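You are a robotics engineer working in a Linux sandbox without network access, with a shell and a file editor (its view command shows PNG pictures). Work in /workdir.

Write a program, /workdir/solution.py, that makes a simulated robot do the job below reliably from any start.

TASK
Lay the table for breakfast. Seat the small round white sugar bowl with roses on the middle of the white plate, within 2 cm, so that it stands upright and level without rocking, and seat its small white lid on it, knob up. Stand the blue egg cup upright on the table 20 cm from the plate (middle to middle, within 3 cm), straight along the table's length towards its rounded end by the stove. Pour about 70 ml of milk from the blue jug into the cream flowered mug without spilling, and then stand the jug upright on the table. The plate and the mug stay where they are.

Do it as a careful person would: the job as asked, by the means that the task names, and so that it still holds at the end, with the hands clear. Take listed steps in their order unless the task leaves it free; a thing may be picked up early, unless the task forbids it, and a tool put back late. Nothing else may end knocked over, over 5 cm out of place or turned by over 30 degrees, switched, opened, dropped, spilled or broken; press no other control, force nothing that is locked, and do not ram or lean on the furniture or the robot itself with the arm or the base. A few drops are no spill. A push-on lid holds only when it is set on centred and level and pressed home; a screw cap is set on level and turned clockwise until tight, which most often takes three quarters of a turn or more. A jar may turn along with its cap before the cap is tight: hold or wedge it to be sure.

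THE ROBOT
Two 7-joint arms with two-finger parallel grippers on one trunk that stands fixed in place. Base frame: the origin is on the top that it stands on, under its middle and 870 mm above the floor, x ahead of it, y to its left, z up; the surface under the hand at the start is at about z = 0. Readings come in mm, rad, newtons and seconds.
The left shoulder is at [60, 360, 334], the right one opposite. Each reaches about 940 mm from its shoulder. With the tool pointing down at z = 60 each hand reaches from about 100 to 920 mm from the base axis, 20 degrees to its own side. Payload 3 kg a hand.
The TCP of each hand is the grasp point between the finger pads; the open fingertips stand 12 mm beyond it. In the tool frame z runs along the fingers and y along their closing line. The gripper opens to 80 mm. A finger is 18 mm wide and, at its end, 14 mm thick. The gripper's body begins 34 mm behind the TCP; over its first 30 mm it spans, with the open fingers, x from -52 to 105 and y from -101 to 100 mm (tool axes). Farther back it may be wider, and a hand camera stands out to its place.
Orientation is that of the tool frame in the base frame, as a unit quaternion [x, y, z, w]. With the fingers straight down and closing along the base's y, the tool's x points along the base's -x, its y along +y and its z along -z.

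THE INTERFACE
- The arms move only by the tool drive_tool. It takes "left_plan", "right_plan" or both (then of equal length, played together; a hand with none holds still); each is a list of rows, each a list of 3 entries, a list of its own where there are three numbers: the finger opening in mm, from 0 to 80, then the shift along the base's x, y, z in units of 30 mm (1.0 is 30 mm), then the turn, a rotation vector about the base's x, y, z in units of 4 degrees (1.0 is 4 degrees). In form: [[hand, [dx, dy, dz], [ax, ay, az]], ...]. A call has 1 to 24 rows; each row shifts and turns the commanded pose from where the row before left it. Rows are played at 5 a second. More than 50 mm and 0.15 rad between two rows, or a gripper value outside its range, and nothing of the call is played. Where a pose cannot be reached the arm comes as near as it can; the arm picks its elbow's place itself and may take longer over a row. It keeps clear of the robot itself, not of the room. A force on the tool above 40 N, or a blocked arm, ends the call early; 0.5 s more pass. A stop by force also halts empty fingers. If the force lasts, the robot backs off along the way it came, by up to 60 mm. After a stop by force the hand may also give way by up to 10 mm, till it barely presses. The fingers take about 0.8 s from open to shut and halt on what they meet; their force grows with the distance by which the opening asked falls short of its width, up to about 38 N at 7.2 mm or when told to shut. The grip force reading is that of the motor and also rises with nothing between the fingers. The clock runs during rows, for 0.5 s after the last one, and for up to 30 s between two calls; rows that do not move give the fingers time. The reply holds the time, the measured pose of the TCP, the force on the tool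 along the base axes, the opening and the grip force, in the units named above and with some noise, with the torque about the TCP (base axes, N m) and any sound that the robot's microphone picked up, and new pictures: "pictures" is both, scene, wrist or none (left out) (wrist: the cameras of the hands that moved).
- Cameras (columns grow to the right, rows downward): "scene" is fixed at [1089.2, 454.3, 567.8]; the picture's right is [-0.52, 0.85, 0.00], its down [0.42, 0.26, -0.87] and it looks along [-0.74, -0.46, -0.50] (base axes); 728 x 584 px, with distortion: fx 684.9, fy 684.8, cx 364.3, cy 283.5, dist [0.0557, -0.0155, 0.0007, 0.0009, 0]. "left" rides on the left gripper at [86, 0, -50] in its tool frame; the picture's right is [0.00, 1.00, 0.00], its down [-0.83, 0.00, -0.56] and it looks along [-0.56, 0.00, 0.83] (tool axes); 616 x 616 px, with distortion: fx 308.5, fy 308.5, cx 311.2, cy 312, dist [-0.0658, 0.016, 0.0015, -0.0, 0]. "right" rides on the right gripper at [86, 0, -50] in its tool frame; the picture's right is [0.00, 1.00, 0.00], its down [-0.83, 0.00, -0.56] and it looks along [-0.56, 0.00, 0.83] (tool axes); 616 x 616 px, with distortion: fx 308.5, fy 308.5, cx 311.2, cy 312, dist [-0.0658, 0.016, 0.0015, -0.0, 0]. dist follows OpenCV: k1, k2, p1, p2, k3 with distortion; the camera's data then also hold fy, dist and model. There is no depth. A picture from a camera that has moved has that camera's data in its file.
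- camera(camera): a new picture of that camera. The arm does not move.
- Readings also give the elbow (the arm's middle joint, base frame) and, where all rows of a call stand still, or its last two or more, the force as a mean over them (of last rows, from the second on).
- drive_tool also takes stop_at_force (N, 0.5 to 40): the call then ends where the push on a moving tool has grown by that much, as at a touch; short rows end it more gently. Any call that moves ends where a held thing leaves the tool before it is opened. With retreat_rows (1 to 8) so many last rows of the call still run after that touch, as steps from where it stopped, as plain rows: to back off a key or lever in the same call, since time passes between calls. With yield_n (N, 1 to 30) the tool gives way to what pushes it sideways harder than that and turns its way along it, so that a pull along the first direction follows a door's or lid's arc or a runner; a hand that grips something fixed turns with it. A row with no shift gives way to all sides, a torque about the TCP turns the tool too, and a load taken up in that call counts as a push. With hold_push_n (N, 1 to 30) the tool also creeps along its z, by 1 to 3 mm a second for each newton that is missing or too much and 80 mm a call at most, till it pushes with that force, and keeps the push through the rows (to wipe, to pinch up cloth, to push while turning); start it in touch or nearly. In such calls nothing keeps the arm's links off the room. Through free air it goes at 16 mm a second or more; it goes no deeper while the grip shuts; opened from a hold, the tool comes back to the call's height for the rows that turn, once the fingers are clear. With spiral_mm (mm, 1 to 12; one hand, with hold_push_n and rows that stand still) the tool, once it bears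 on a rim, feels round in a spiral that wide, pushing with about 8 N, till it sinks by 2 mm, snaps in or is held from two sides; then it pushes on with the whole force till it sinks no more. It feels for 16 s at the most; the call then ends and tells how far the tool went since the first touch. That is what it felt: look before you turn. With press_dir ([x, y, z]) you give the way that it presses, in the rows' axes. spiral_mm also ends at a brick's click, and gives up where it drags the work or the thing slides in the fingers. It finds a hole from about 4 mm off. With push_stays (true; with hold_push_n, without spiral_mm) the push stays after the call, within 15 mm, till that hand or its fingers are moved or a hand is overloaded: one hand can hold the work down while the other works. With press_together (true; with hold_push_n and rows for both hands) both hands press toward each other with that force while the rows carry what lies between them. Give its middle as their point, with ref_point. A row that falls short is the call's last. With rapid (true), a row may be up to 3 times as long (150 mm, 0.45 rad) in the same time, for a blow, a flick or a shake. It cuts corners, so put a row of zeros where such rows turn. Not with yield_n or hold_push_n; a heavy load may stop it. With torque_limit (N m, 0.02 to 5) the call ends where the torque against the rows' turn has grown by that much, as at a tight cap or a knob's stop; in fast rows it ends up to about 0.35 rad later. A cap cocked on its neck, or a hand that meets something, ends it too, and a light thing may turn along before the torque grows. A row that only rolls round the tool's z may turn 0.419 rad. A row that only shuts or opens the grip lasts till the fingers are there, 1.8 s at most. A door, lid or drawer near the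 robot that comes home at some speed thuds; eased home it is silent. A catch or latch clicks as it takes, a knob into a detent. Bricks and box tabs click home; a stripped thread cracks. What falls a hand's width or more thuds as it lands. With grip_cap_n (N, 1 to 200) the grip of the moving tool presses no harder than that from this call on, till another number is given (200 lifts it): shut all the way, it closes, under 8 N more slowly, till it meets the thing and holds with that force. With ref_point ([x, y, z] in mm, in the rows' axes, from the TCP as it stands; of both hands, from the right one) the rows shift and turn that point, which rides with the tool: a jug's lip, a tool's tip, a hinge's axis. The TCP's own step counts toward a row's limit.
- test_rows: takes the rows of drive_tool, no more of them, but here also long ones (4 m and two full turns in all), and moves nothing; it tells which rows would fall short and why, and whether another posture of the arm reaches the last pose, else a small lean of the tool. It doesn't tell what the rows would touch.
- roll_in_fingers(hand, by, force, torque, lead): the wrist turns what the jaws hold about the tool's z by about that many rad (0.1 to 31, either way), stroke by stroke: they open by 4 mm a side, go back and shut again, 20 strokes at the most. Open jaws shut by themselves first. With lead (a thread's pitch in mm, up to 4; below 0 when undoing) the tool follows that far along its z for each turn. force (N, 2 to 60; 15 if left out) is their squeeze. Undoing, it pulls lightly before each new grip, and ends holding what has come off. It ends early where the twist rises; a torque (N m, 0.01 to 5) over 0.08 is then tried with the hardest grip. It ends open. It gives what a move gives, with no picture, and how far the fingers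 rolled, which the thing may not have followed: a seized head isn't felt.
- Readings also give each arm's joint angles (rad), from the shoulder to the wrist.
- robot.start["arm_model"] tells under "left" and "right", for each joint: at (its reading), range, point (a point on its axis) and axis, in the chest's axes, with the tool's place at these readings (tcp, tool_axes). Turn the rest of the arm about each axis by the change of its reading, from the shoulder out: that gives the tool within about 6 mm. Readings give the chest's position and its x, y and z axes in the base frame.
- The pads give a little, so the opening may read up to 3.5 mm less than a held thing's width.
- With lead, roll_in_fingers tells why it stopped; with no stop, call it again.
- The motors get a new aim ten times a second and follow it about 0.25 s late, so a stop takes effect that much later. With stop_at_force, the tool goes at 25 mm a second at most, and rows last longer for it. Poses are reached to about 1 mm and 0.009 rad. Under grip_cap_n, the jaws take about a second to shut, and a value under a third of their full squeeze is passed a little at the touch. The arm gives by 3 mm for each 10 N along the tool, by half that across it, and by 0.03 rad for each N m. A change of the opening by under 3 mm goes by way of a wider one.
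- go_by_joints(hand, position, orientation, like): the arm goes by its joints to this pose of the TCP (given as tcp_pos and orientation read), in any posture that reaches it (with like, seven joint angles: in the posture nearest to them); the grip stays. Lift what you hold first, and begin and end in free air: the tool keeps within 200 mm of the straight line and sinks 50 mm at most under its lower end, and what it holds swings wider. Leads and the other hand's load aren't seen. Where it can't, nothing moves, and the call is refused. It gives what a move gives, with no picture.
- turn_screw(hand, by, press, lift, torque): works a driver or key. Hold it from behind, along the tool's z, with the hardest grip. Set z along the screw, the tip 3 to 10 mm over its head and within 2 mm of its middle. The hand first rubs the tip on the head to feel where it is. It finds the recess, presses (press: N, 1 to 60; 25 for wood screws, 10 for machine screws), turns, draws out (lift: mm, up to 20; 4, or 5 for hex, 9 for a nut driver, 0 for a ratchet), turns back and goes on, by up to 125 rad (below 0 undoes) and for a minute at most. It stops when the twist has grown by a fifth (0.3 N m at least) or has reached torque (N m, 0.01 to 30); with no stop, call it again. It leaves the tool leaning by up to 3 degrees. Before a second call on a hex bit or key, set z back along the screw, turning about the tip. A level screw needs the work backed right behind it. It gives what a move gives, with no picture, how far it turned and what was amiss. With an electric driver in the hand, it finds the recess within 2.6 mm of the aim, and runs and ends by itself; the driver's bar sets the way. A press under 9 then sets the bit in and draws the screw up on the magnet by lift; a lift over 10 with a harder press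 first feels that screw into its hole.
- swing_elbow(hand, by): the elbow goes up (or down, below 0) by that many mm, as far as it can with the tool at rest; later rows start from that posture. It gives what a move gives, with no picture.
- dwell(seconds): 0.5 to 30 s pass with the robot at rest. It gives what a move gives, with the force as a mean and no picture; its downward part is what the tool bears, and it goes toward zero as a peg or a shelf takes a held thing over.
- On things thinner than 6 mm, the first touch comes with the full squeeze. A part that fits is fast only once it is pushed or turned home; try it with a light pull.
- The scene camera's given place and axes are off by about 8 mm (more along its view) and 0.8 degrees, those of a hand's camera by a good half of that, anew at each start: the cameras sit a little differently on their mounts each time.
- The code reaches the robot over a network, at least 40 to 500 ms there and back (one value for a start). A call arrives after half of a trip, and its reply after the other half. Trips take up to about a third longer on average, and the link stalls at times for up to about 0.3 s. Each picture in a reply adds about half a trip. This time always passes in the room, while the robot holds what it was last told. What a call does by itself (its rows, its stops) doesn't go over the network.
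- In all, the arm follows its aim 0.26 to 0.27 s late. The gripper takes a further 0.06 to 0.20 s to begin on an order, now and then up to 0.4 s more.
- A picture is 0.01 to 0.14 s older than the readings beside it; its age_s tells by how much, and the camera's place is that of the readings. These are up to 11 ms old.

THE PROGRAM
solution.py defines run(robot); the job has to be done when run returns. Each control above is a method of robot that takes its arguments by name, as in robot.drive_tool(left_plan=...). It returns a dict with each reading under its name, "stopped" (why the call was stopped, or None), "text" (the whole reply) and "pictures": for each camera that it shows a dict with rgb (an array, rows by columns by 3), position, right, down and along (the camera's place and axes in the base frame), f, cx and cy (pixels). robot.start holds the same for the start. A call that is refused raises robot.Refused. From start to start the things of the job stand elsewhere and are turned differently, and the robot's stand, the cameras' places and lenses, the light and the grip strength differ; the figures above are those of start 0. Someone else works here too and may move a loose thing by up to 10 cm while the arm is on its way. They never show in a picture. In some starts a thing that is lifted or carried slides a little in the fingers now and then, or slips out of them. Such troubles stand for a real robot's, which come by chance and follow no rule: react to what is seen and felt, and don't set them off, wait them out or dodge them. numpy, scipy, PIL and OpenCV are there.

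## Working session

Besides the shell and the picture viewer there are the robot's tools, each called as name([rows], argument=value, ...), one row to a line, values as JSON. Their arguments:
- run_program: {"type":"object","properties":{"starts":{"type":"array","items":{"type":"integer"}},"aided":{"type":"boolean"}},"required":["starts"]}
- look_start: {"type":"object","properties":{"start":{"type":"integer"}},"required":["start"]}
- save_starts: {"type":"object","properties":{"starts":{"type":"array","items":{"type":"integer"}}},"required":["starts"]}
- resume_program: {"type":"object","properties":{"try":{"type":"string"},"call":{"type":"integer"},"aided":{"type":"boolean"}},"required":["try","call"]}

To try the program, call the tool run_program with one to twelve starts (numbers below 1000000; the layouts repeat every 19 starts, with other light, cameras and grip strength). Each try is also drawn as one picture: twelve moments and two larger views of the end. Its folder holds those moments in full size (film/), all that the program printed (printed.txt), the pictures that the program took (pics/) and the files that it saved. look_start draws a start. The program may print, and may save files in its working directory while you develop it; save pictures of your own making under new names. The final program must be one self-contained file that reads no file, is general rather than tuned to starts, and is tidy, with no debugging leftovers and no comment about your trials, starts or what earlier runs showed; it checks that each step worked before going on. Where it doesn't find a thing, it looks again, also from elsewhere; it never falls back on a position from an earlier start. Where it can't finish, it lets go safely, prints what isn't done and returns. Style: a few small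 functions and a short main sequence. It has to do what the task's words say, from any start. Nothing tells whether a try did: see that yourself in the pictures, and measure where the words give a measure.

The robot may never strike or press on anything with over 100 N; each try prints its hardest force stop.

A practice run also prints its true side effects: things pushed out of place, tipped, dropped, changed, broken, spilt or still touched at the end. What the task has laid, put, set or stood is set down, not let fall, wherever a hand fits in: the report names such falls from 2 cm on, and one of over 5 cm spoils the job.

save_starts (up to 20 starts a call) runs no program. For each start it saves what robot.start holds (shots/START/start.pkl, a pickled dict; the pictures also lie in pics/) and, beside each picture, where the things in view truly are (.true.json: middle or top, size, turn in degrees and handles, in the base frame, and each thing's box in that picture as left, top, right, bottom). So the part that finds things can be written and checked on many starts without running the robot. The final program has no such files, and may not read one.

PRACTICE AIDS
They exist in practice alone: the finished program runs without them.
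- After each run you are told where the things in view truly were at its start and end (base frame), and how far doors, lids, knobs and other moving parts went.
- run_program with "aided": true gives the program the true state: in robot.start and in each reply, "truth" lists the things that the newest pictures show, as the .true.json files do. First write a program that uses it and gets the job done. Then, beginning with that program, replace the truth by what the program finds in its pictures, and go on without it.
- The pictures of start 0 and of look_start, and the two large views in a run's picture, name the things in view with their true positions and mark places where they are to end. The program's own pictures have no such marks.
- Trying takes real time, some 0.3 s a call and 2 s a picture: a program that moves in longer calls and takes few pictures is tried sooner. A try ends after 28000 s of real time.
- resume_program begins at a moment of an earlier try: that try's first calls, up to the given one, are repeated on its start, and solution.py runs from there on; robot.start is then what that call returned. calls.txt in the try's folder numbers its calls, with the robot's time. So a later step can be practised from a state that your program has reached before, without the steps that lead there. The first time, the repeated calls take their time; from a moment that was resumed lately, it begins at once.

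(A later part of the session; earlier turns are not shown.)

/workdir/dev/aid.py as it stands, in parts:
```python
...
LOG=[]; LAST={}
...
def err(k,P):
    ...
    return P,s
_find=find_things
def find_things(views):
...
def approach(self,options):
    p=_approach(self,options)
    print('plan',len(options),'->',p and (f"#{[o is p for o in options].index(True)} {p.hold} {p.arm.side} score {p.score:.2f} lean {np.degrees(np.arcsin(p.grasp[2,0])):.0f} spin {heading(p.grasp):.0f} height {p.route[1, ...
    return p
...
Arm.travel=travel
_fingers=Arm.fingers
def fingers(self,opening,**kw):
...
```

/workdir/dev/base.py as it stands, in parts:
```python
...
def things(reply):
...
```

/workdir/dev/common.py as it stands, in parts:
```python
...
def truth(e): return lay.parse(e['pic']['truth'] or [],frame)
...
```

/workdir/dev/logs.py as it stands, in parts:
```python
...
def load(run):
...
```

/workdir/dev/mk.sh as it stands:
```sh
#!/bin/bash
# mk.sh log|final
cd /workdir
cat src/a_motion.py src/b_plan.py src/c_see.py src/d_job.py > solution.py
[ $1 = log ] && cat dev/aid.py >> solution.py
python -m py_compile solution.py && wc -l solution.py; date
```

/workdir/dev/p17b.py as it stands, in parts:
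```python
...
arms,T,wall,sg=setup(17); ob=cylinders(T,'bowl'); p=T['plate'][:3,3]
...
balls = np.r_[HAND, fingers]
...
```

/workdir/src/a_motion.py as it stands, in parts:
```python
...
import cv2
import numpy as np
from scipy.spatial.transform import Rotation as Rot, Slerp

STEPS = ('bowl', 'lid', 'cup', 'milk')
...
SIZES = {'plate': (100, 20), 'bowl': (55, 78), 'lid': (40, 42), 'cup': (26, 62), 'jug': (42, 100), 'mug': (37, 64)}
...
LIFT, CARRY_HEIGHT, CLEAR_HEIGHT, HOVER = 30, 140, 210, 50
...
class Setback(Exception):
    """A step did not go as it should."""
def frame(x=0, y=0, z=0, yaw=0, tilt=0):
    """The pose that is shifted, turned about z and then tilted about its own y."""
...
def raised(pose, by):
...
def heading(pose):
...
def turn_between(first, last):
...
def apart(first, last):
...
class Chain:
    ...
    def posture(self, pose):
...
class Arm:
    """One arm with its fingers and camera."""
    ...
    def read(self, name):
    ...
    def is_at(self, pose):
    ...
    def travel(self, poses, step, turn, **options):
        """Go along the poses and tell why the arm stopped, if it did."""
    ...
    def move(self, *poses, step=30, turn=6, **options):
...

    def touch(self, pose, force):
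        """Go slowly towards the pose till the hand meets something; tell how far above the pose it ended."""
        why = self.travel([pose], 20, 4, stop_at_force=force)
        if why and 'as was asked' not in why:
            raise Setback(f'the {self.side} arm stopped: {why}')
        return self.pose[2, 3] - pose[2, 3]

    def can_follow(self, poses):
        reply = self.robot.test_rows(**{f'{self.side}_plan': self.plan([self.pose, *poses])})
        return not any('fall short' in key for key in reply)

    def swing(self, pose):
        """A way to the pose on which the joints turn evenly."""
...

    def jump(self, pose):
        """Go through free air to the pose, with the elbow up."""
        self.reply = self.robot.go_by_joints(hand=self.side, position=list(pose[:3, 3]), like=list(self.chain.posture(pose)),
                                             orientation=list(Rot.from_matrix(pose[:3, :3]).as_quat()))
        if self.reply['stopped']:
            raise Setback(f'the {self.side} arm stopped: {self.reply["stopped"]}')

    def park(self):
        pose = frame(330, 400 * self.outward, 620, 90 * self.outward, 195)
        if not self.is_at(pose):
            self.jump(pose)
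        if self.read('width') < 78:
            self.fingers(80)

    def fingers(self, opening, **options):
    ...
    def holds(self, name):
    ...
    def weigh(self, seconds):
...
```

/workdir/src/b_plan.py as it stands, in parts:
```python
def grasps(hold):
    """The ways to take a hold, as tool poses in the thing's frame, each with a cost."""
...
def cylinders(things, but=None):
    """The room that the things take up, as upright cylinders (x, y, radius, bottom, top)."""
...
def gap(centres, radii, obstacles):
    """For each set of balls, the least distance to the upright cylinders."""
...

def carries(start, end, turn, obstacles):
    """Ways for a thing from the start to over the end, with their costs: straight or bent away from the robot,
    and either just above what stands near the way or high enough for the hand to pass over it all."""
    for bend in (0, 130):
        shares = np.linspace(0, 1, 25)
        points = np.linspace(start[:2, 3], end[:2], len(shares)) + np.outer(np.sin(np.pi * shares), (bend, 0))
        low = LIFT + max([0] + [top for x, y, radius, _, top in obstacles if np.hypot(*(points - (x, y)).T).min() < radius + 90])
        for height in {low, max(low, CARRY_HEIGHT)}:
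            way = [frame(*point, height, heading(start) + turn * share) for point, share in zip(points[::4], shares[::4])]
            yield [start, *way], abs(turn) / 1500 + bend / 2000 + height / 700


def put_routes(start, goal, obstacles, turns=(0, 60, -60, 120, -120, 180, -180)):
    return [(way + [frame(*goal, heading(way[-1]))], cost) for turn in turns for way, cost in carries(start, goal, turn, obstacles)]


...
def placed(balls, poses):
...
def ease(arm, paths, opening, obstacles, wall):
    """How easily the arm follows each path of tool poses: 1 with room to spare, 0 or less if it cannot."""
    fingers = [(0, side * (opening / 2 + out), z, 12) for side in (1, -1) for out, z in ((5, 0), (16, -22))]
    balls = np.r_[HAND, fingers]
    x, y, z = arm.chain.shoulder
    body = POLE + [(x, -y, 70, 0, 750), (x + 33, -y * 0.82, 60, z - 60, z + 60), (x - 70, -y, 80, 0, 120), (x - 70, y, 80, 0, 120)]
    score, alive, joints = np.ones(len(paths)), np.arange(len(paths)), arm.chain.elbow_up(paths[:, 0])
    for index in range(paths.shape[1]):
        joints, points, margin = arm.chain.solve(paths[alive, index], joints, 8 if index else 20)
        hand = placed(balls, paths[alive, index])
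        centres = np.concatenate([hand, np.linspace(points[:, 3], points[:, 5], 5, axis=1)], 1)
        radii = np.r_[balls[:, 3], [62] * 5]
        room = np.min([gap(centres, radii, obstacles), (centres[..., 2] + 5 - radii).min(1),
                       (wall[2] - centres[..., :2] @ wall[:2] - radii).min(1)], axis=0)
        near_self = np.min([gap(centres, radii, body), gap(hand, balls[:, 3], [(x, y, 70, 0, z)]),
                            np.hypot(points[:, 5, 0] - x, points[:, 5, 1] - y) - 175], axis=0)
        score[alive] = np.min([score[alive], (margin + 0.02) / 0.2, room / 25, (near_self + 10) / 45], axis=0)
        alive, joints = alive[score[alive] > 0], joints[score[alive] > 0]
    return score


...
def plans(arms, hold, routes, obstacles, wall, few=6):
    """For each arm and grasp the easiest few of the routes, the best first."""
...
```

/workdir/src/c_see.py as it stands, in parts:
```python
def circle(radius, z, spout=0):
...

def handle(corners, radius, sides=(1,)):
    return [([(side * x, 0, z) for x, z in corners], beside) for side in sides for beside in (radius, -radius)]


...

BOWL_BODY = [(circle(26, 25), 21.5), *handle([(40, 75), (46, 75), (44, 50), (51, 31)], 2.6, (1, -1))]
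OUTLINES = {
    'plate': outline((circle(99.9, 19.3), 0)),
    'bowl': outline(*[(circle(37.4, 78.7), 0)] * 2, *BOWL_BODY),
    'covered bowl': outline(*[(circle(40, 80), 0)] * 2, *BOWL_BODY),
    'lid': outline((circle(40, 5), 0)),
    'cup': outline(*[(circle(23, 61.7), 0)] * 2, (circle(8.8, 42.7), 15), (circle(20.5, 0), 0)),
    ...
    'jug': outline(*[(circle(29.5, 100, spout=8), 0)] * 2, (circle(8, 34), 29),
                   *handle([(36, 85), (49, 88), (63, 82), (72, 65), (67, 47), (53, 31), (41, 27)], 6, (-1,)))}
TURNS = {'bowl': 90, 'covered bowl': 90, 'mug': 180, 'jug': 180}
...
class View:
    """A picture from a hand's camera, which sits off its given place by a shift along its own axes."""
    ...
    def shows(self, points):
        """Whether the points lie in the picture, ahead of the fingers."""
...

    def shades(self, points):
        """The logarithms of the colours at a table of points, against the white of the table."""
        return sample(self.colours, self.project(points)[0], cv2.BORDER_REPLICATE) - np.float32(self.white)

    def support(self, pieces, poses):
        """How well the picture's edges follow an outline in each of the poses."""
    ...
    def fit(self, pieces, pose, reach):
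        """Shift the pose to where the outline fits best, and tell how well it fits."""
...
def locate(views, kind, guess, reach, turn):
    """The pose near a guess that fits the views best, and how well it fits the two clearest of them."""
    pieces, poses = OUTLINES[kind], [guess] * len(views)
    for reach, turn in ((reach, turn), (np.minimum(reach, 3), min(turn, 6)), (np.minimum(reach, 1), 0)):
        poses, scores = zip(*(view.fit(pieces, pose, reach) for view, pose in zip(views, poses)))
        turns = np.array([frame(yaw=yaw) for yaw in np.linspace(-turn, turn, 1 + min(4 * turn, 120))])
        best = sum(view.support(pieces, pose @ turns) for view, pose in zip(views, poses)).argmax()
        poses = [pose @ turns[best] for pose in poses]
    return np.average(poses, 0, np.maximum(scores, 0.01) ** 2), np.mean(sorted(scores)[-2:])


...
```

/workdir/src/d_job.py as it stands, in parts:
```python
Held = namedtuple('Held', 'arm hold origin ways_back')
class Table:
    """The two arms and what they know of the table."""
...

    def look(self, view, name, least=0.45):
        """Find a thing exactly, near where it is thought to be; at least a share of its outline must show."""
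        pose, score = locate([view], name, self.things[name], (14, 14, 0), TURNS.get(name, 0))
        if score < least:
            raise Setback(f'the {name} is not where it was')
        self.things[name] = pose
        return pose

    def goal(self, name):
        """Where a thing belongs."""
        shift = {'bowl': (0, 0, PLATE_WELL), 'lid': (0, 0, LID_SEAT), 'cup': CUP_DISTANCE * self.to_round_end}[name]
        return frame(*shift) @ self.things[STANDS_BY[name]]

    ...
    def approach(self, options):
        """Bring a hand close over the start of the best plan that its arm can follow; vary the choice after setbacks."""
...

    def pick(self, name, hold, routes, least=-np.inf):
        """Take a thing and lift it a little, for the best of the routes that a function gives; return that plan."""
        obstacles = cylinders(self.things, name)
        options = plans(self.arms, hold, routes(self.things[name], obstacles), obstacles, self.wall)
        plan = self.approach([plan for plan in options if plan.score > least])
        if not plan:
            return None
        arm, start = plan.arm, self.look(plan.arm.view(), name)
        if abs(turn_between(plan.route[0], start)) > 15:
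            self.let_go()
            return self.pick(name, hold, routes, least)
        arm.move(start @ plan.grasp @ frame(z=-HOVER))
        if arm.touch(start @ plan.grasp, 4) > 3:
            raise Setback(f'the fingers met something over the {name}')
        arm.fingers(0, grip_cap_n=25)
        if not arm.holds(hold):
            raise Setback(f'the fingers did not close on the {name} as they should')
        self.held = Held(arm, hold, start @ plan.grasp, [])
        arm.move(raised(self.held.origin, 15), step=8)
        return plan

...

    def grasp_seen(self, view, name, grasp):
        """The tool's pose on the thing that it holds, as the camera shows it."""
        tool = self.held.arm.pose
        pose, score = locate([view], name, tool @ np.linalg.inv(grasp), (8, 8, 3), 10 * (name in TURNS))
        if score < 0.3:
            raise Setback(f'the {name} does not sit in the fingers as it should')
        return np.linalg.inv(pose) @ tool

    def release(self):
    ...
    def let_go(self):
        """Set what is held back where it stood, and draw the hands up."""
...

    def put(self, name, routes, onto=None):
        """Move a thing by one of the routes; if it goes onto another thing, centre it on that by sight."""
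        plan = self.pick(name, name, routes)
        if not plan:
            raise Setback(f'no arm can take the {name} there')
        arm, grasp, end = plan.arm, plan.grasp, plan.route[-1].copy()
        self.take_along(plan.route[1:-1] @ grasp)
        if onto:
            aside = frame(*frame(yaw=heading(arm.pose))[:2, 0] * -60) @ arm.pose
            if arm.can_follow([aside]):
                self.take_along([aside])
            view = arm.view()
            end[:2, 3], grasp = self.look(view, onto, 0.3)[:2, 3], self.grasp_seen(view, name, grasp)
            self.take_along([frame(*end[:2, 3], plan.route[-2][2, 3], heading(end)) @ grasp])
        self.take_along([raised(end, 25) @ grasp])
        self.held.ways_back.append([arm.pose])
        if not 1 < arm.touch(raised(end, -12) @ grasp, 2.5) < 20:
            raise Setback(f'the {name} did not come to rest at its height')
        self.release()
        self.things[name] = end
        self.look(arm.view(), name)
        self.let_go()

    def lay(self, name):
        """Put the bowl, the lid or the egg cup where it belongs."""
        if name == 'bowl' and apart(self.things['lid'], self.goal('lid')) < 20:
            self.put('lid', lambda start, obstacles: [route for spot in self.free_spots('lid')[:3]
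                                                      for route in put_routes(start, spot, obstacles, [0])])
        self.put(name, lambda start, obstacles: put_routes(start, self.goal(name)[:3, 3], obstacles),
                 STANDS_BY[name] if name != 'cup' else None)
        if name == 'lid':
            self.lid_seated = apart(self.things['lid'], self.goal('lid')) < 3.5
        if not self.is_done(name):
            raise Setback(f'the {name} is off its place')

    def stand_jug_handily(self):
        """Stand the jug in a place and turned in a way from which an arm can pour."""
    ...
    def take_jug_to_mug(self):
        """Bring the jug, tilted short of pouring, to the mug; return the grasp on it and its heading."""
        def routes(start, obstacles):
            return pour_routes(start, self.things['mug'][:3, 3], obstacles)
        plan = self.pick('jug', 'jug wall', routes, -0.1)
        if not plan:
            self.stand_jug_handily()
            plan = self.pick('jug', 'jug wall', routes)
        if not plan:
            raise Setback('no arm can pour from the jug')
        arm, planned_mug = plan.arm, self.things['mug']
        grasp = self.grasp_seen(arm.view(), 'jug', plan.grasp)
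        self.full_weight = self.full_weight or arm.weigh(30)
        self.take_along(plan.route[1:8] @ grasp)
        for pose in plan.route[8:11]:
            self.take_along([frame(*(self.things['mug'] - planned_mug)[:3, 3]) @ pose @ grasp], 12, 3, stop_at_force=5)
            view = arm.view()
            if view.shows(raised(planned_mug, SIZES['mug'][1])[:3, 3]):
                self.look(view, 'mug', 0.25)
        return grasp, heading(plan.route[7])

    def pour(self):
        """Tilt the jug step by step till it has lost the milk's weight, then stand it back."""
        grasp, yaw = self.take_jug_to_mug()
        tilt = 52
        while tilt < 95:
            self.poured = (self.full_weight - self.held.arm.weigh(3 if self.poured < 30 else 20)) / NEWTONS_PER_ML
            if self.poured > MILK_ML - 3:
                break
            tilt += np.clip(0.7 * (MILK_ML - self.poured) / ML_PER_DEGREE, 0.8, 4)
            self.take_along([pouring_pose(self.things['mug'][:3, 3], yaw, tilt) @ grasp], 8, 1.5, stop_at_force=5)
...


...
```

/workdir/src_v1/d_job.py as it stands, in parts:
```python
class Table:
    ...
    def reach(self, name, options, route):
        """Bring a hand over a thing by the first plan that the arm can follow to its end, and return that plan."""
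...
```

View /workdir/dev/show.png

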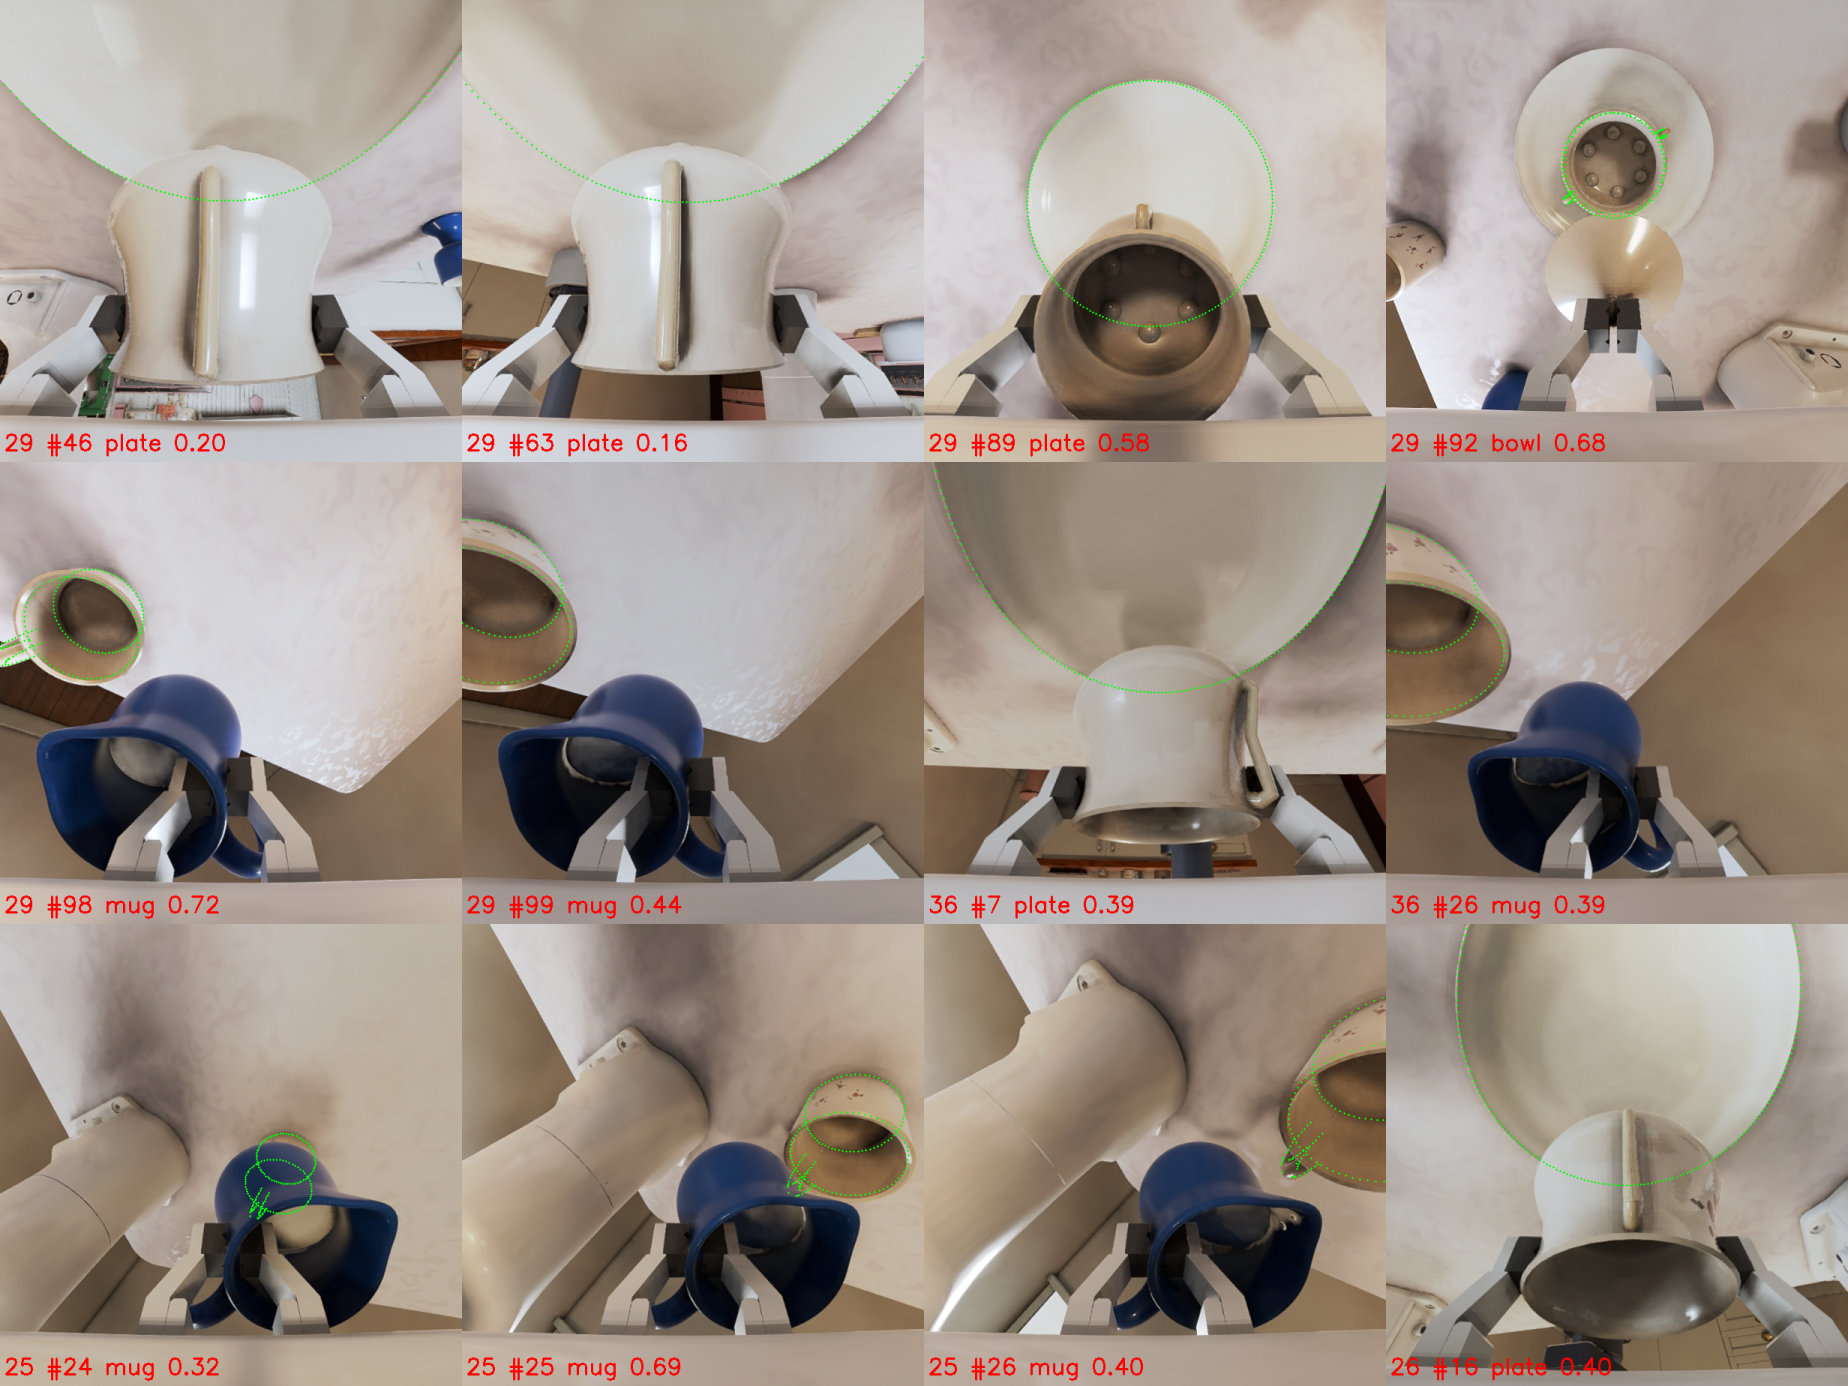

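```bash
cd /workdir; python - <<'E'
def sub(path, old, new, n=1):
    s=open(path).read(); assert s.count(old)>=1, old; open(path,'w').write(s.replace(old,new,n))
C='src/c_see.py'
sub(C,'''def handle(corners, radius, sides=(1,)):
    return [([(side * x, 0, z) for x, z in corners], beside) for side in sides for beside in (radius, -radius)]''','''def handle(corners, radius):
    return [([(x, 0, z) for x, z in corners], beside) for beside in (radius, -radius)]''')
sub(C,"BOWL_BODY = [(circle(26, 25), 21.5), *handle([(40, 75), (46, 75), (44, 50), (51, 31)], 2.6, (1, -1))]","BOWL_BODY = [(circle(26, 25), 21.5), *handle([(40, 75), (45.5, 74), (44.5, 50), (51.5, 31)], 2.4)]")
sub(C,"*handle([(36, 85), (49, 88), (63, 82), (72, 65), (67, 47), (53, 31), (41, 27)], 6, (-1,)))}","*handle([(-36, 85), (-49, 88), (-63, 82), (-72, 65), (-67, 47), (-53, 31), (-41, 27)], 6))}")
sub(C,'''        best = sum(view.support(pieces, pose @ turns) for view, pose in zip(views, poses)).argmax()
''','''        best = sum(np.max([view.support(pieces, pose @ turns @ side) for side in sides], axis=0)
                   for view, pose in zip(views, poses)).argmax()
''')
sub(C,'''    pieces, poses = OUTLINES[kind], [guess] * len(views)
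''','''    pieces, poses = OUTLINES[kind], [guess] * len(views)
    sides = [frame(), frame(yaw=180)] if 'bowl' in kind else [frame()]  # one of the bowl's two handles may be hidden
''')
sub(C,'''    def shades(self, points):''','''    def unhidden(self, pieces, pose, centre, radius):
        """The pieces of an outline that lie in the picture and not behind a ball."""
        points = placed(pieces[0], pose[None])[0]
        rays = points - self.position
        misses = np.linalg.norm(np.cross(rays, centre - self.position), axis=1) / np.linalg.norm(rays, axis=1)
        return [part[self.shows(points) & (misses > radius)] for part in pieces]

    def shades(self, points):''')
E
cat > dev/t4.py <<'E'
exec(open('dev/common.py').read())
rng=np.random.default_rng(0); HELD={'plate':'bowl','bowl':'lid','mug':'jug'}
for run in ('028_start33','028_start29','028_start36','028_start25','024_start26','024_start25'):
    L=logs.load(run); seen=0
    for i,e in enumerate(L):
        if not e.get('fits'): continue
        k,g,P,s=e['fits'][0]; T=truth(e); held=e['width']<79 and (len(e['fits'])>1 or k=='mug')
        if k=='bowl' and not held:
            seen+=1
            if seen>3: continue
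        v=View(e['pic'],e['shift']); G=T.get(k,P)
        if held:
            r,h=SIZES[HELD[k]]; c=T[HELD[k]][:3,3]+T[HELD[k]][:3,2]*0+(0,0,h/2) if k!='mug' else (e['pose']@np.linalg.inv(grasps('jug wall')[0][0]) if 0 else None)
            if k=='mug':
                cs=[(e['pose']@np.linalg.inv(G_)@(0,0,50,1))[:3] for G_,_ in grasps('jug wall')]; c=min(cs,key=lambda c:np.linalg.norm(c-T['jug'][:3,3]-(0,0,50)))
            def f(G):
                pc=v.unhidden(OUTLINES[k],G,c,.9*np.hypot(r,h/2)); sh=len(pc[0])/len(OUTLINES[k][0])
                return (*v.fit(pc,G,(14,14,0)),sh) if sh>.05 else (G,0,sh)
        else: f=lambda G: (*locate([v],k,G,(14,14,0),TURNS.get(k,0)),1)
        Q,s,sh=f(frame(3,-2)@G); F=[]
        for d in (22,25,30,35,40,50,60,80)*(2 if held else 1):
            a=rng.uniform(0,7); Q2,s2,sh2=f(frame(d*np.cos(a),d*np.sin(a))@G)
            if apart(Q2,G)>5 and sh2>.15: F.append((round(s2,2),round(apart(Q2,G)),round(sh2,2)))
        print(run[-2:],i,k,'HELD' if held else '',f'share {sh:.2f} score {s:.2f} err',np.round((Q-G)[:2,3],1),'false',[tuple(map(float,x)) for x in sorted(F)[-2:]],flush=True)
E
python dev/t4.py > dev/t4.txt; grep HELD dev/t4.txt; grep -v HELD dev/t4.txt | sort -k3,3 -k7,7 | awk '{print $3,$7,$(NF-2),$(NF-1)}' | tr '\n' ';'
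```

```text
33 89 plate HELD share 0.43 score 0.88 err [-0.9  0.4] false [(0.41, 11.0, 0.47), (0.54, 5.0, 0.4)]
33 92 bowl HELD share 1.00 score 0.79 err [-0.  -0.7] false [(0.48, 5.0, 0.87), (0.57, 8.0, 0.72)]
33 101 bowl HELD share 1.00 score 0.74 err [ 1.5 -0.3] false [(0.49, 12.0, 1.0), (0.58, 6.0, 1.0)]
33 109 mug HELD share 0.81 score 0.82 err [ 2.3 -2. ] false [(0.46, 68.0, 0.21), (0.69, 5.0, 0.69)]
33 110 mug HELD share 0.44 score 0.83 err [ 0.1 -1.5] false [(0.48, 8.0, 0.53), (0.48, 12.0, 0.34)]
29 89 plate HELD share 0.63 score 0.88 err [-1.7 -0. ] false [(0.26, 12.0, 0.67), (0.27, 5.0, 0.59)]
29 92 bowl HELD share 1.00 score 0.79 err [-0.8 -0.8] false [(0.46, 6.0, 0.84), (0.52, 6.0, 0.88)]
29 98 mug HELD share 0.73 score 0.74 err [ 1.3 -0.6] false [(0.3, 67.0, 0.32), (0.43, 6.0, 0.78)]
29 99 mug HELD share 0.44 score 0.85 err [1.1 0. ] false [(0.47, 8.0, 0.37), (0.49, 21.0, 0.38)]
36 7 plate HELD share 0.37 score 0.96 err [ 0.7 -0.2] false [(0.4, 12.0, 0.35), (0.45, 5.0, 0.33)]
36 10 bowl HELD share 1.00 score 0.73 err [-0.8  0.6] false [(0.42, 12.0, 0.84), (0.51, 9.0, 1.0)]
36 24 mug HELD share 0.81 score 0.84 err [ 0.5 -1.3] false [(0.43, 8.0, 0.87), (0.6, 6.0, 0.93)]
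36 25 mug HELD share 0.58 score 0.86 err [ 0.7 -0.4] false [(0.44, 7.0, 0.48), (0.5, 6.0, 0.49)]
36 26 mug HELD share 0.46 score 0.77 err [1.2 0. ] false [(0.37, 9.0, 0.44), (0.41, 70.0, 0.34)]
25 7 plate HELD share 0.61 score 0.77 err [-0.1 -1.1] false [(0.3, 10.0, 0.62), (0.43, 6.0, 0.63)]
25 10 bowl HELD share 1.00 score 0.70 err [ 0.7 -0.6] false [(0.33, 19.0, 1.0), (0.48, 11.0, 1.0)]
25 24 mug HELD share 0.00 score 0.00 err [ 3. -2.] false [(0.09, 45.0, 0.3), (0.12, 61.0, 0.3)]
25 25 mug HELD share 0.52 score 0.82 err [-0.3 -2.2] false [(0.31, 11.0, 0.46), (0.44, 10.0, 0.38)]
25 26 mug HELD share 0.48 score 0.65 err [-0.9 -3.2] false [(0.2, 41.0, 0.58), (0.27, 7.0, 0.53)]
26 16 plate HELD share 0.40 score 0.97 err [-0.7  0.6] false [(0.43, 12.0, 0.45), (0.51, 7.0, 0.39)]
26 20 bowl HELD share 0.81 score 0.77 err [-0.6  0.1] false [(0.36, 7.0, 1.0), (0.6, 7.0, 0.68)]
26 28 mug HELD share 0.22 score 0.92 err [ 0.8 -0.1] false [(0.58, 10.0, 0.44), (0.59, 9.0, 0.5)]
25 8 plate HELD share 0.63 score 0.70 err [ 0.1 -0.4] false [(0.23, 23.0, 0.68), (0.26, 9.0, 0.67)]
25 12 bowl HELD share 1.00 score 0.77 err [-1.3 -0.6] false [(0.37, 20.0, 0.68), (0.38, 9.0, 1.0)]
25 20 mug HELD share 0.88 score 0.83 err [-0.7 -2.4] false [(0.55, 10.0, 0.98), (0.64, 8.0, 1.0)]
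25 33 mug HELD share 0.78 score 0.78 err [-0.8 -2.6] false [(0.47, 7.0, 0.66), (0.48, 7.0, 0.62)]
bowl 0.59 (0.22, 12.0,;bowl 0.60 (0.21, 11.0,;bowl 0.65 (0.56, 8.0,;bowl 0.68 (0.26, 29.0,;bowl 0.71 (0.33, 9.0,;bowl 0.75 (0.52, 6.0,;bowl 0.77 (0.69, 8.0,;bowl 0.78 (0.63, 6.0,;bowl 0.78 (0.35, 8.0,;bowl 0.79 (0.34, 12.0,;bowl 0.79 (0.35, 9.0,;bowl 0.79 (0.25, 64.0,;bowl 0.80 (0.36, 61.0,;bowl 0.81 (0.55, 21.0,;bowl 0.82 (0.54, 21.0,;bowl 0.87 (0.38, 11.0,;cup 0.74 (0.19, 15.0,;cup 0.75 (0.17, 21.0,;cup 0.76 (0.28, 14.0,;cup 0.76 (0.41, 6.0,;cup 0.79 (0.62, 5.0,;cup 0.79 (0.58, 6.0,;cup 0.79 (0.39, 10.0,;cup 0.80 (0.56, 6.0,;cup 0.80 (0.63, 6.0,;cup 0.81 (0.38, 63.0,;cup 0.81 (0.21, 47.0,;cup 0.82 (0.27, 36.0,;cup 0.83 (0.43, 12.0,;cup 0.84 (0.32, 24.0,;jug 0.62 (0.25, 36.0,;jug 0.66 (0.26, 22.0,;jug 0.67 (0.31, 14.0,;jug 0.68 (0.32, 7.0,;jug 0.70 (0.26, 13.0,;jug 0.72 (0.59, 5.0,;jug 0.72 (0.29, 19.0,;jug 0.74 (0.4, 14.0,;jug 0.76 (0.39, 16.0,;jug 0.76 (0.44, 14.0,;jug 0.76 (0.34, 8.0,;jug 0.79 (0.42, 13.0,;jug 0.80 (0.7, 5.0,;jug 0.80 (0.41, 11.0,;jug 0.80 (0.46, 9.0,;jug 0.81 (0.52, 6.0,;jug 0.81 (0.47, 9.0,;jug 0.88 (0.49, 16.0,;jug 0.88 (0.32, 63.0,;jug 0.88 (0.54, 12.0,;jug 0.89 (0.61, 9.0,;jug 0.89 (0.31, 18.0,;jug 0.90 (0.52, 6.0,;jug 0.91 (0.57, 12.0,;jug 0.92 (0.54, 5.0,;jug 0.93 (0.3, 58.0,;lid 0.71 (0.35, 59.0,;lid 0.78 (0.32, 24.0,;lid 0.78 (0.28, 37.0,;lid 0.80 (0.34, 9.0,;lid 0.82 (0.14, 20.0,;lid 0.82 (0.3, 32.0,;lid 0.83 (0.35, 27.0,;lid 0.84 (0.32, 34.0,;lid 0.84 (0.37, 21.0,;lid 0.86 (0.27, 30.0,;lid 0.88 (0.21, 79.0,;lid 0.89 (0.2, 27.0,;lid 0.89 (0.38, 10.0,;lid 0.90 (0.13, 31.0,;lid 0.91 (0.45, 8.0,;lid 0.94 (0.39, 12.0,;plate 0.16 (0.08, 56.0,;plate 0.16 (0.1, 7.0,;plate 0.20 (0.12, 6.0,;plate 0.22 (0.09, 24.0,;
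```

```bash
cd /workdir; cat src/a_motion.py src/b_plan.py src/c_see.py > solution.py; cat >> solution.py <<'E'
def run(robot):
    a=Arm(robot,'right'); a.opening=0
    def show(tag):
        r=robot.camera(camera='right'); T={t['name']:t for t in r['truth']}
        print(tag,np.round(a.pose[:3,3],1),a.read('orientation'),a.read('contact_force'),a.read('ft_torque'),a.read('width'),[(n,T[n]['centre'],T[n]['foot_top_z'],T[n].get('tilt')) for n in T if 'bowl' in n],a.reply.get('sound'),a.reply.get('stopped'))
    show('start')
    a.touch(raised(a.pose,-37),2.5); show('touch')
    a.fingers(36); show('open')
    a.move(raised(a.pose,50),step=15); show('up')
E
sed -n '44,56p' runs/028_start25/calls.txt
```

```text
44 112.8 s drive_tool
45 114.3 s drive_tool
46 119.7 s drive_tool
47 120.9 s drive_tool
48 121.0 s test_rows
49 122.8 s drive_tool
50 122.9 s camera
51 125.2 s drive_tool
52 126.6 s drive_tool
53 128.6 s drive_tool
54 129.8 s drive_tool
55 131.6 s drive_tool
56 131.7 s camera
```

resume_program(try="028_start25", call=52, aided=true)

```text
start 25: the program ran to its end; ended at 132 s after 7 calls; force stops 0; side effects: none; picture: runs/029_start25/film.png
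truly, at the start (base frame, mm): rose sugar bowl middle [244.0, 457.0, 39.0], turned -124.0 degrees; side plate top [478.0, -44.0, 6.0], turned 0.0 degrees; sugar bowl lid middle [407.0, 341.0, 21.0], turned 103.0 degrees; egg cup middle [335.0, -42.0, 31.0], turned 170.0 degrees; work table top [250.0, -10.0, 0.0], turned 0.0 degrees; milk jug middle [509.0, -324.0, 50.0], turned 145.0 degrees; flowered mug middle [256.0, -389.0, 32.0], turned -125.0 degrees; side plate middle [478.0, -44.0, 10.0], turned 0.0 degrees
truly, at the end (base frame, mm): rose sugar bowl middle [479.0, -44.0, 45.0], turned -122.0 degrees; side plate top [478.0, -44.0, 6.0], turned 0.0 degrees; sugar bowl lid middle [481.0, -45.0, 102.0], turned 103.0 degrees; egg cup middle [335.0, -42.0, 31.0], turned 170.0 degrees; work table top [250.0, -10.0, 0.0], turned 0.0 degrees; milk jug middle [509.0, -324.0, 50.0], turned 145.0 degrees; flowered mug middle [256.0, -389.0, 32.0], turned -125.0 degrees; side plate middle [478.0, -44.0, 10.0], turned 0.0 degrees
start [480.4 -45.6 148.4] [0.002, 1.0, 0.0, 0.003] [0.0, -0.5, 0.1] [-0.01, 0.02, -0.02] 15.7 [('rose sugar bowl', [478.0, -44.0, 45.0], [6.0, 85.0], 0), ('sugar bowl lid', [481.0, -46.0, 128.0], [106.0, 150.0], 1)] None None
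touch [481.1 -44.4 122.7] [0.003, 1.0, 0.001, 0.003] [0.0, 0.5, 0.6] [0.03, 0.03, -0.02] 15.7 [('rose sugar bowl', [479.0, -44.0, 45.0], [6.0, 85.0], 0), ('sugar bowl lid', [481.0, -44.0, 102.0], [80.0, 123.0], 0)] None stopped in row 4 (right hand): the force on the tool changed by as much as was asked; the commanded pose now lies on the row's line, as far along as the tool got
open [481.  -44.5 122.7] [0.003, 1.0, 0.001, 0.003] [-0.8, 0.5, -0.1] [-0.02, 0.0, 0.01] 35.5 [('rose sugar bowl', [479.0, -44.0, 45.0], [6.0, 85.0], 0), ('sugar bowl lid', [481.0, -45.0, 102.0], [81.0, 123.0], 0)] None None
up [479.7 -45.6 173.6] [0.003, 1.0, 0.001, 0.003] [1.7, -0.4, -0.3] [-0.01, 0.0, -0.05] 35.5 [('rose sugar bowl', [479.0, -44.0, 45.0], [6.0, 85.0], 0), ('sugar bowl lid', [481.0, -45.0, 102.0], [81.0, 123.0], 0)] None None
```

```bash
cd /workdir; python - <<'E'
def sub(path, old, new, n=1):
    s=open(path).read(); assert s.count(old)>=1, old; open(path,'w').write(s.replace(old,new,n))
def between(path, a, b, new):
    s=open(path).read(); i=s.index(a); j=s.index(b,i); open(path,'w').write(s[:i]+new+s[j:])
A='src/a_motion.py'; B='src/b_plan.py'; C='src/c_see.py'; D='src/d_job.py'
sub(A,"import numpy as np\n","import numpy as np\nfrom scipy.ndimage import maximum_filter1d\n")
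between(A,"    def touch(self","    def can_follow",'''    def touch(self, *poses, force):
        """Go slowly along the poses till the hand meets something; tell how far above the last one it ended."""
        why = self.travel(poses, 20, 4, stop_at_force=force)
        if why and 'as was asked' not in why:
            raise Setback(f'the {self.side} arm stopped: {why}')
        return self.pose[2, 3] - poses[-1][2, 3]

''')
between(A,"    def jump(self","    def park",'''    def jump(self, pose):
        """Go through free air to the pose, with the elbow up."""
        try:
            self.reply = self.robot.go_by_joints(hand=self.side, position=list(pose[:3, 3]),
                                                 orientation=list(Rot.from_matrix(pose[:3, :3]).as_quat()),
                                                 like=list(self.chain.posture(pose)))
        except self.robot.Refused:
            self.move(*self.swing(pose), step=45, turn=8)
        if not self.is_at(pose):
            raise Setback(f'the {self.side} arm stopped on its way')

''')
between(B,"def carries(","def put_routes",'''def carries(start, end, turn, obstacles):
    """Ways for a thing from the start to over the end, with their costs: straight or bent away from the robot,
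    and either just above what stands near the way or high enough for the hand to pass over it all."""
    shares = np.linspace(0, 1, 25)
    x, y, radius, _, top = np.transpose(obstacles)
    for bend in (0, 130):
        points = np.linspace(start[:2, 3], end[:2], len(shares)) + np.outer(np.sin(np.pi * shares), (bend, 0))
        near = np.hypot(points[:, :1] - x, points[:, 1:] - y) < radius + 90
        low = LIFT + maximum_filter1d((top * near).max(1), 7)
        for heights in (low, np.maximum(low, CARRY_HEIGHT)):
            way = [frame(*points[at], heights[at], heading(start) + turn * shares[at]) for at in range(0, 25, 4)]
            yield [start, *way], abs(turn) / 1500 + bend / 2000 + heights.mean() / 700


''')
sub(B,'''        hand = placed(balls, paths[alive, index])
''','''        hand, before = (placed(balls, paths[alive, at]) for at in (index, max(index - 1, 0)))
''')
sub(B,'''        room = np.min([gap(centres, radii, obstacles), (centres[..., 2] + 5 - radii).min(1),
                       (wall[2]''','''        room = np.min([gap(centres, radii, obstacles), gap((hand + before) / 2, balls[:, 3], obstacles),
                       (centres[..., 2] + 5 - radii).min(1), (wall[2]''')
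between(D,"    def look(self","    def goal",'''    def note(self, name, pose, fits):
        if not fits or apart(pose, self.things[name]) > 15:
            raise Setback(f'the {name} is not where it was')
        self.things[name] = pose

    def look(self, arm, name):
        """Find a thing exactly, from close above the place where it is thought to be."""
        pose, score = locate([arm.view()], name, self.things[name], (22, 22, 0), TURNS.get(name, 0))
        self.note(name, pose, score > 0.45)

    def look_past(self, view, name, held, grasp):
        """Find a thing exactly while another is held before the camera; tell whether enough of it shows."""
        radius, height = SIZES[held]
        centre = (self.held.arm.pose @ np.linalg.inv(grasp) @ (0, 0, height / 2, 1))[:3]
        pieces = view.unhidden(OUTLINES[name], self.things[name], centre, 0.9 * np.hypot(radius, height / 2))
        if len(pieces[0]) < 0.17 * len(OUTLINES[name][0]):
            return False
        pose, score = view.fit(pieces, self.things[name], (22, 22, 0))
        self.note(name, pose, score > 0.52)
        return True

''')
between(D,"    def pick(self","    def grasp_seen",'''    def reach(self, name, hold, routes, least=-np.inf):
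        """Go over a thing for the best of the routes that a function gives; plan anew if it proves to be turned."""
        obstacles = cylinders(self.things, name)
        for _ in range(3):
            options = plans(self.arms, hold, routes(self.things[name], obstacles), obstacles, self.wall)
            plan = self.approach([plan for plan in options if plan.score > least])
            if not plan:
                return None
            self.look(plan.arm, name)
            if abs(turn_between(plan.route[0], self.things[name])) < 15:
                return plan
            self.let_go()
        raise Setback(f'the {name} looks turned each time')

    def pick(self, name, plan):
        """Take the thing that the hand is over, and lift it a little."""
        if not plan:
            raise Setback(f'no arm can take the {name} where it must go')
        arm, origin = plan.arm, self.things[name] @ plan.grasp
        arm.move(origin @ frame(z=-HOVER))
        if arm.touch(origin, force=4) > 3:
            raise Setback(f'the fingers met something over the {name}')
        arm.fingers(0, grip_cap_n=25)
        if not arm.holds(plan.hold):
            raise Setback(f'the fingers did not close on the {name} as they should')
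        self.held = Held(arm, plan.hold, origin, [])
        arm.move(raised(origin, 15), step=8)

    def take_along(self, poses, step=20, turn=5, **options):
        """Move the hand that holds a thing, keeping the way back in mind."""
        arm, hold, _, ways_back = self.held
        start = arm.pose
        try:
            arm.move(*poses, step=step, turn=turn, **options)
        finally:
            passed = np.argmin([apart(pose, arm.pose) for pose in poses])
            ways_back.append([*poses[:passed][::-1], start])
        if not arm.holds(hold):
            raise Setback('the fingers lost their hold')

''')
between(D,"    def put(self","    def lay(self",'''    def put(self, name, routes, onto=None):
        """Move a thing by one of the routes; if it goes onto another thing, centre it on that by sight."""
        plan = self.reach(name, name, routes)
        self.pick(name, plan)
        arm, grasp, end = plan.arm, plan.grasp, plan.route[-1].copy()
        self.take_along(plan.route[1:-1] @ grasp)
        if onto:
            aside = frame(*frame(yaw=heading(arm.pose))[:2, 0] * -60) @ arm.pose
            if arm.can_follow([aside]):
                self.take_along([aside])
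            view = arm.view()
            grasp = self.grasp_seen(view, name, grasp)
            self.look_past(view, onto, name, grasp)
            end[:2, 3] = self.things[onto][:2, 3]
            self.take_along([frame(*end[:2, 3], plan.route[-2][2, 3], heading(end)) @ grasp])
        self.take_along([raised(end, 14) @ grasp], stop_at_force=4)
        self.held.ways_back.append([arm.pose])
        if not 1 < arm.touch(raised(end, 7) @ grasp, raised(end, -12) @ grasp, force=2.5) < 21:
            raise Setback(f'the {name} did not come to rest at its height')
        self.release()
        self.things[name] = end
        self.look(arm, name)
        self.let_go()

''')
between(D,"        plan = self.pick('jug', 'jug wall', routes, -0.1)","    def pour(self",'''        plan = self.reach('jug', 'jug wall', routes, -0.1)
        if not plan:
            self.stand_jug_handily()
            plan = self.reach('jug', 'jug wall', routes)
        self.pick('jug', plan)
        arm, planned_mug, seen = plan.arm, self.things['mug'], False
        grasp = self.grasp_seen(arm.view(), 'jug', plan.grasp)
        self.full_weight = self.full_weight or arm.weigh(30)
        self.take_along(plan.route[1:8] @ grasp)
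        for pose in plan.route[8:11]:
            self.take_along([frame(*(self.things['mug'] - planned_mug)[:3, 3]) @ pose @ grasp], 12, 3, stop_at_force=5)
            seen |= self.look_past(arm.view(), 'mug', 'jug', grasp)
        if not seen:
            raise Setback('the mug is not seen past the jug')
        return grasp, heading(plan.route[7])

''')
X='dev/aid.py'
sub(X,"_find=find_things","""_past=Table.look_past
def look_past(self,view,name,held,grasp):
    LOG[-1]['tag']=name+' past'; LAST['fit']=None
    try: return _past(self,view,name,held,grasp)
    finally:
        f=LAST['fit']; print(f"   #{len(LOG)-1} past {name} "+(f"share {f[0]/len(OUTLINES[name][0]):.2f} score {f[3]:.2f} moved {np.round((f[2]-f[1])[:2,3],1)} {err(name,f[2])}" if f else 'HIDDEN'))
Table.look_past=look_past
_fit=View.fit
def fit(self,pieces,pose,reach):
    P,s=_fit(self,pieces,pose,reach); LAST['fit']=(len(pieces[0]),pose,P,s); return P,s
View.fit=fit
_find=find_things""")
sub(X,"height {p.route[1,2,3]:.0f}","heights {p.route[1:8,2,3].astype(int)}")
sub(X,"_fingers=Arm.fingers","""_move=Arm.move
def move(self,*p,**kw):
    if sys._getframe(1).f_code.co_name=='jump': print('   (jump by rows)')
    return _move(self,*p,**kw)
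Arm.move=move
_fingers=Arm.fingers""")
E
dev/mk.sh log; python dev/plan_test.py "[2,6,8,16,17]" | cut -c1-200; cat dev/see_test.py
```

```text
912 solution.py
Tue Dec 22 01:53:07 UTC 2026
2 bowl r lean33 sp-0 h140 0.17 (139) | lid r lean33 sp150 h30 0.29 (210) | cup r lean15 sp-150 h30 0.86 (426) | jug l lean20 sp51 h30 0.55 (6) 15.1
6 bowl l lean33 sp-25 h30 0.09 (156) | lid r lean0 sp180 h30 0.90 (636) | cup l lean0 sp-0 h153 0.82 (510) | jug l lean20 sp51 h30 0.51 (17) 18.5
8 bowl l lean0 sp180 h30 0.94 (396) | lid l lean0 sp60 h114 0.84 (702) | cup l lean0 sp180 h30 0.94 (762) | jug r lean20 sp-51 h30 0.17 (12) | relayed l lean20 sp51 h50 0.75 [300.   0.] 60 ; l lean20 
16 bowl r lean15 sp-0 h30 0.75 (333) | lid r lean15 sp180 h30 0.73 (369) | cup l lean0 sp180 h30 0.96 (610) | jug r lean20 sp-51 h30 0.19 (12) | relayed l lean20 sp-51 h30 0.79 [ 450. -300.] 45 ; r le
17 bowl l lean0 sp-0 h30 0.40 (215) | lid r lean0 sp180 h30 0.84 (823) | cup l lean15 sp-60 h30 0.86 (670) | jug l lean20 sp-51 h30 -0.05 (6) | relayed l lean20 sp51 h30 0.80 [ 300. -300.] 105 ; l lea
import sys,glob,pickle,json,time; sys.path.insert(0,'dev')
exec(open('src/a_motion.py').read()+open('src/b_plan.py').read()+open('src/c_see.py').read())
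from logs import load
from lay import parse
np.set_printoptions(precision=1,suppress=True,linewidth=200)
def surveys(L):
    out=[];i=0
    while i<len(L)-5:
        if all(e['tag']=='' for e in L[i:i+6]): out.append(L[i:i+6]); i+=6
        else: i+=1
    return out
def truth(E):
    T={}
    for e in E: T.update(parse(e['pic']['truth'],frame))
    return T
def cal(L): return {s:camera_shift([(e['pic'],e['pose']) for e in L[:6] if e['side']==s]) for s in ('left','right')}
if __name__=='__main__':
  _s=sightings; ALL=[]
  def sightings(*a):
      r=list(_s(*a)); ALL.extend(r); return r
  for run in sys.argv[1:]:
    L=load(run); S=cal(L); SV=surveys(L); print(run,S['left'],S['right'])
    for E in [SV[0],SV[-1]][:len(SV)]:
        T=truth(E); tab=T.pop('table'); V=[View(e['pic'],S[e['side']]) for e in E]; t=time.time(); ALL.clear(); F=find_things(V); out=[]
        for k in T:
            if k not in F: out.append(f'{k} MISSING'); continue
            d=np.linalg.norm((F[k]-T[k])[:3,3]); m=180 if k=='bowl' else 360; dy=(heading(F[k])-heading(T[k])+m/2)%m-m/2
            s=max([s for s,kk,P in ALL if P is F[k]]+[0]); f=max([s for s,kk,P in ALL if kk.split()[-1]==k and np.hypot(*(P-T[k])[:2,3])>30]+[0])
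            out.append(f"{k} {s:.2f}/{f:.2f} d{d:.0f}"+(' WRONG' if d>10 else '')+(f' y{dy:.0f}' if k in TURNS else ''))
        end=find_square_end(V); sg=-np.sign(tab[0,0])
        print('  ',' | '.join(sorted(out)),'| end',end and (round(np.degrees(np.arctan2(end[0][1]*sg,end[0][0]))),round(end[1]-sg*tab[1,3])),round(time.time()-t),'s',flush=True)
```

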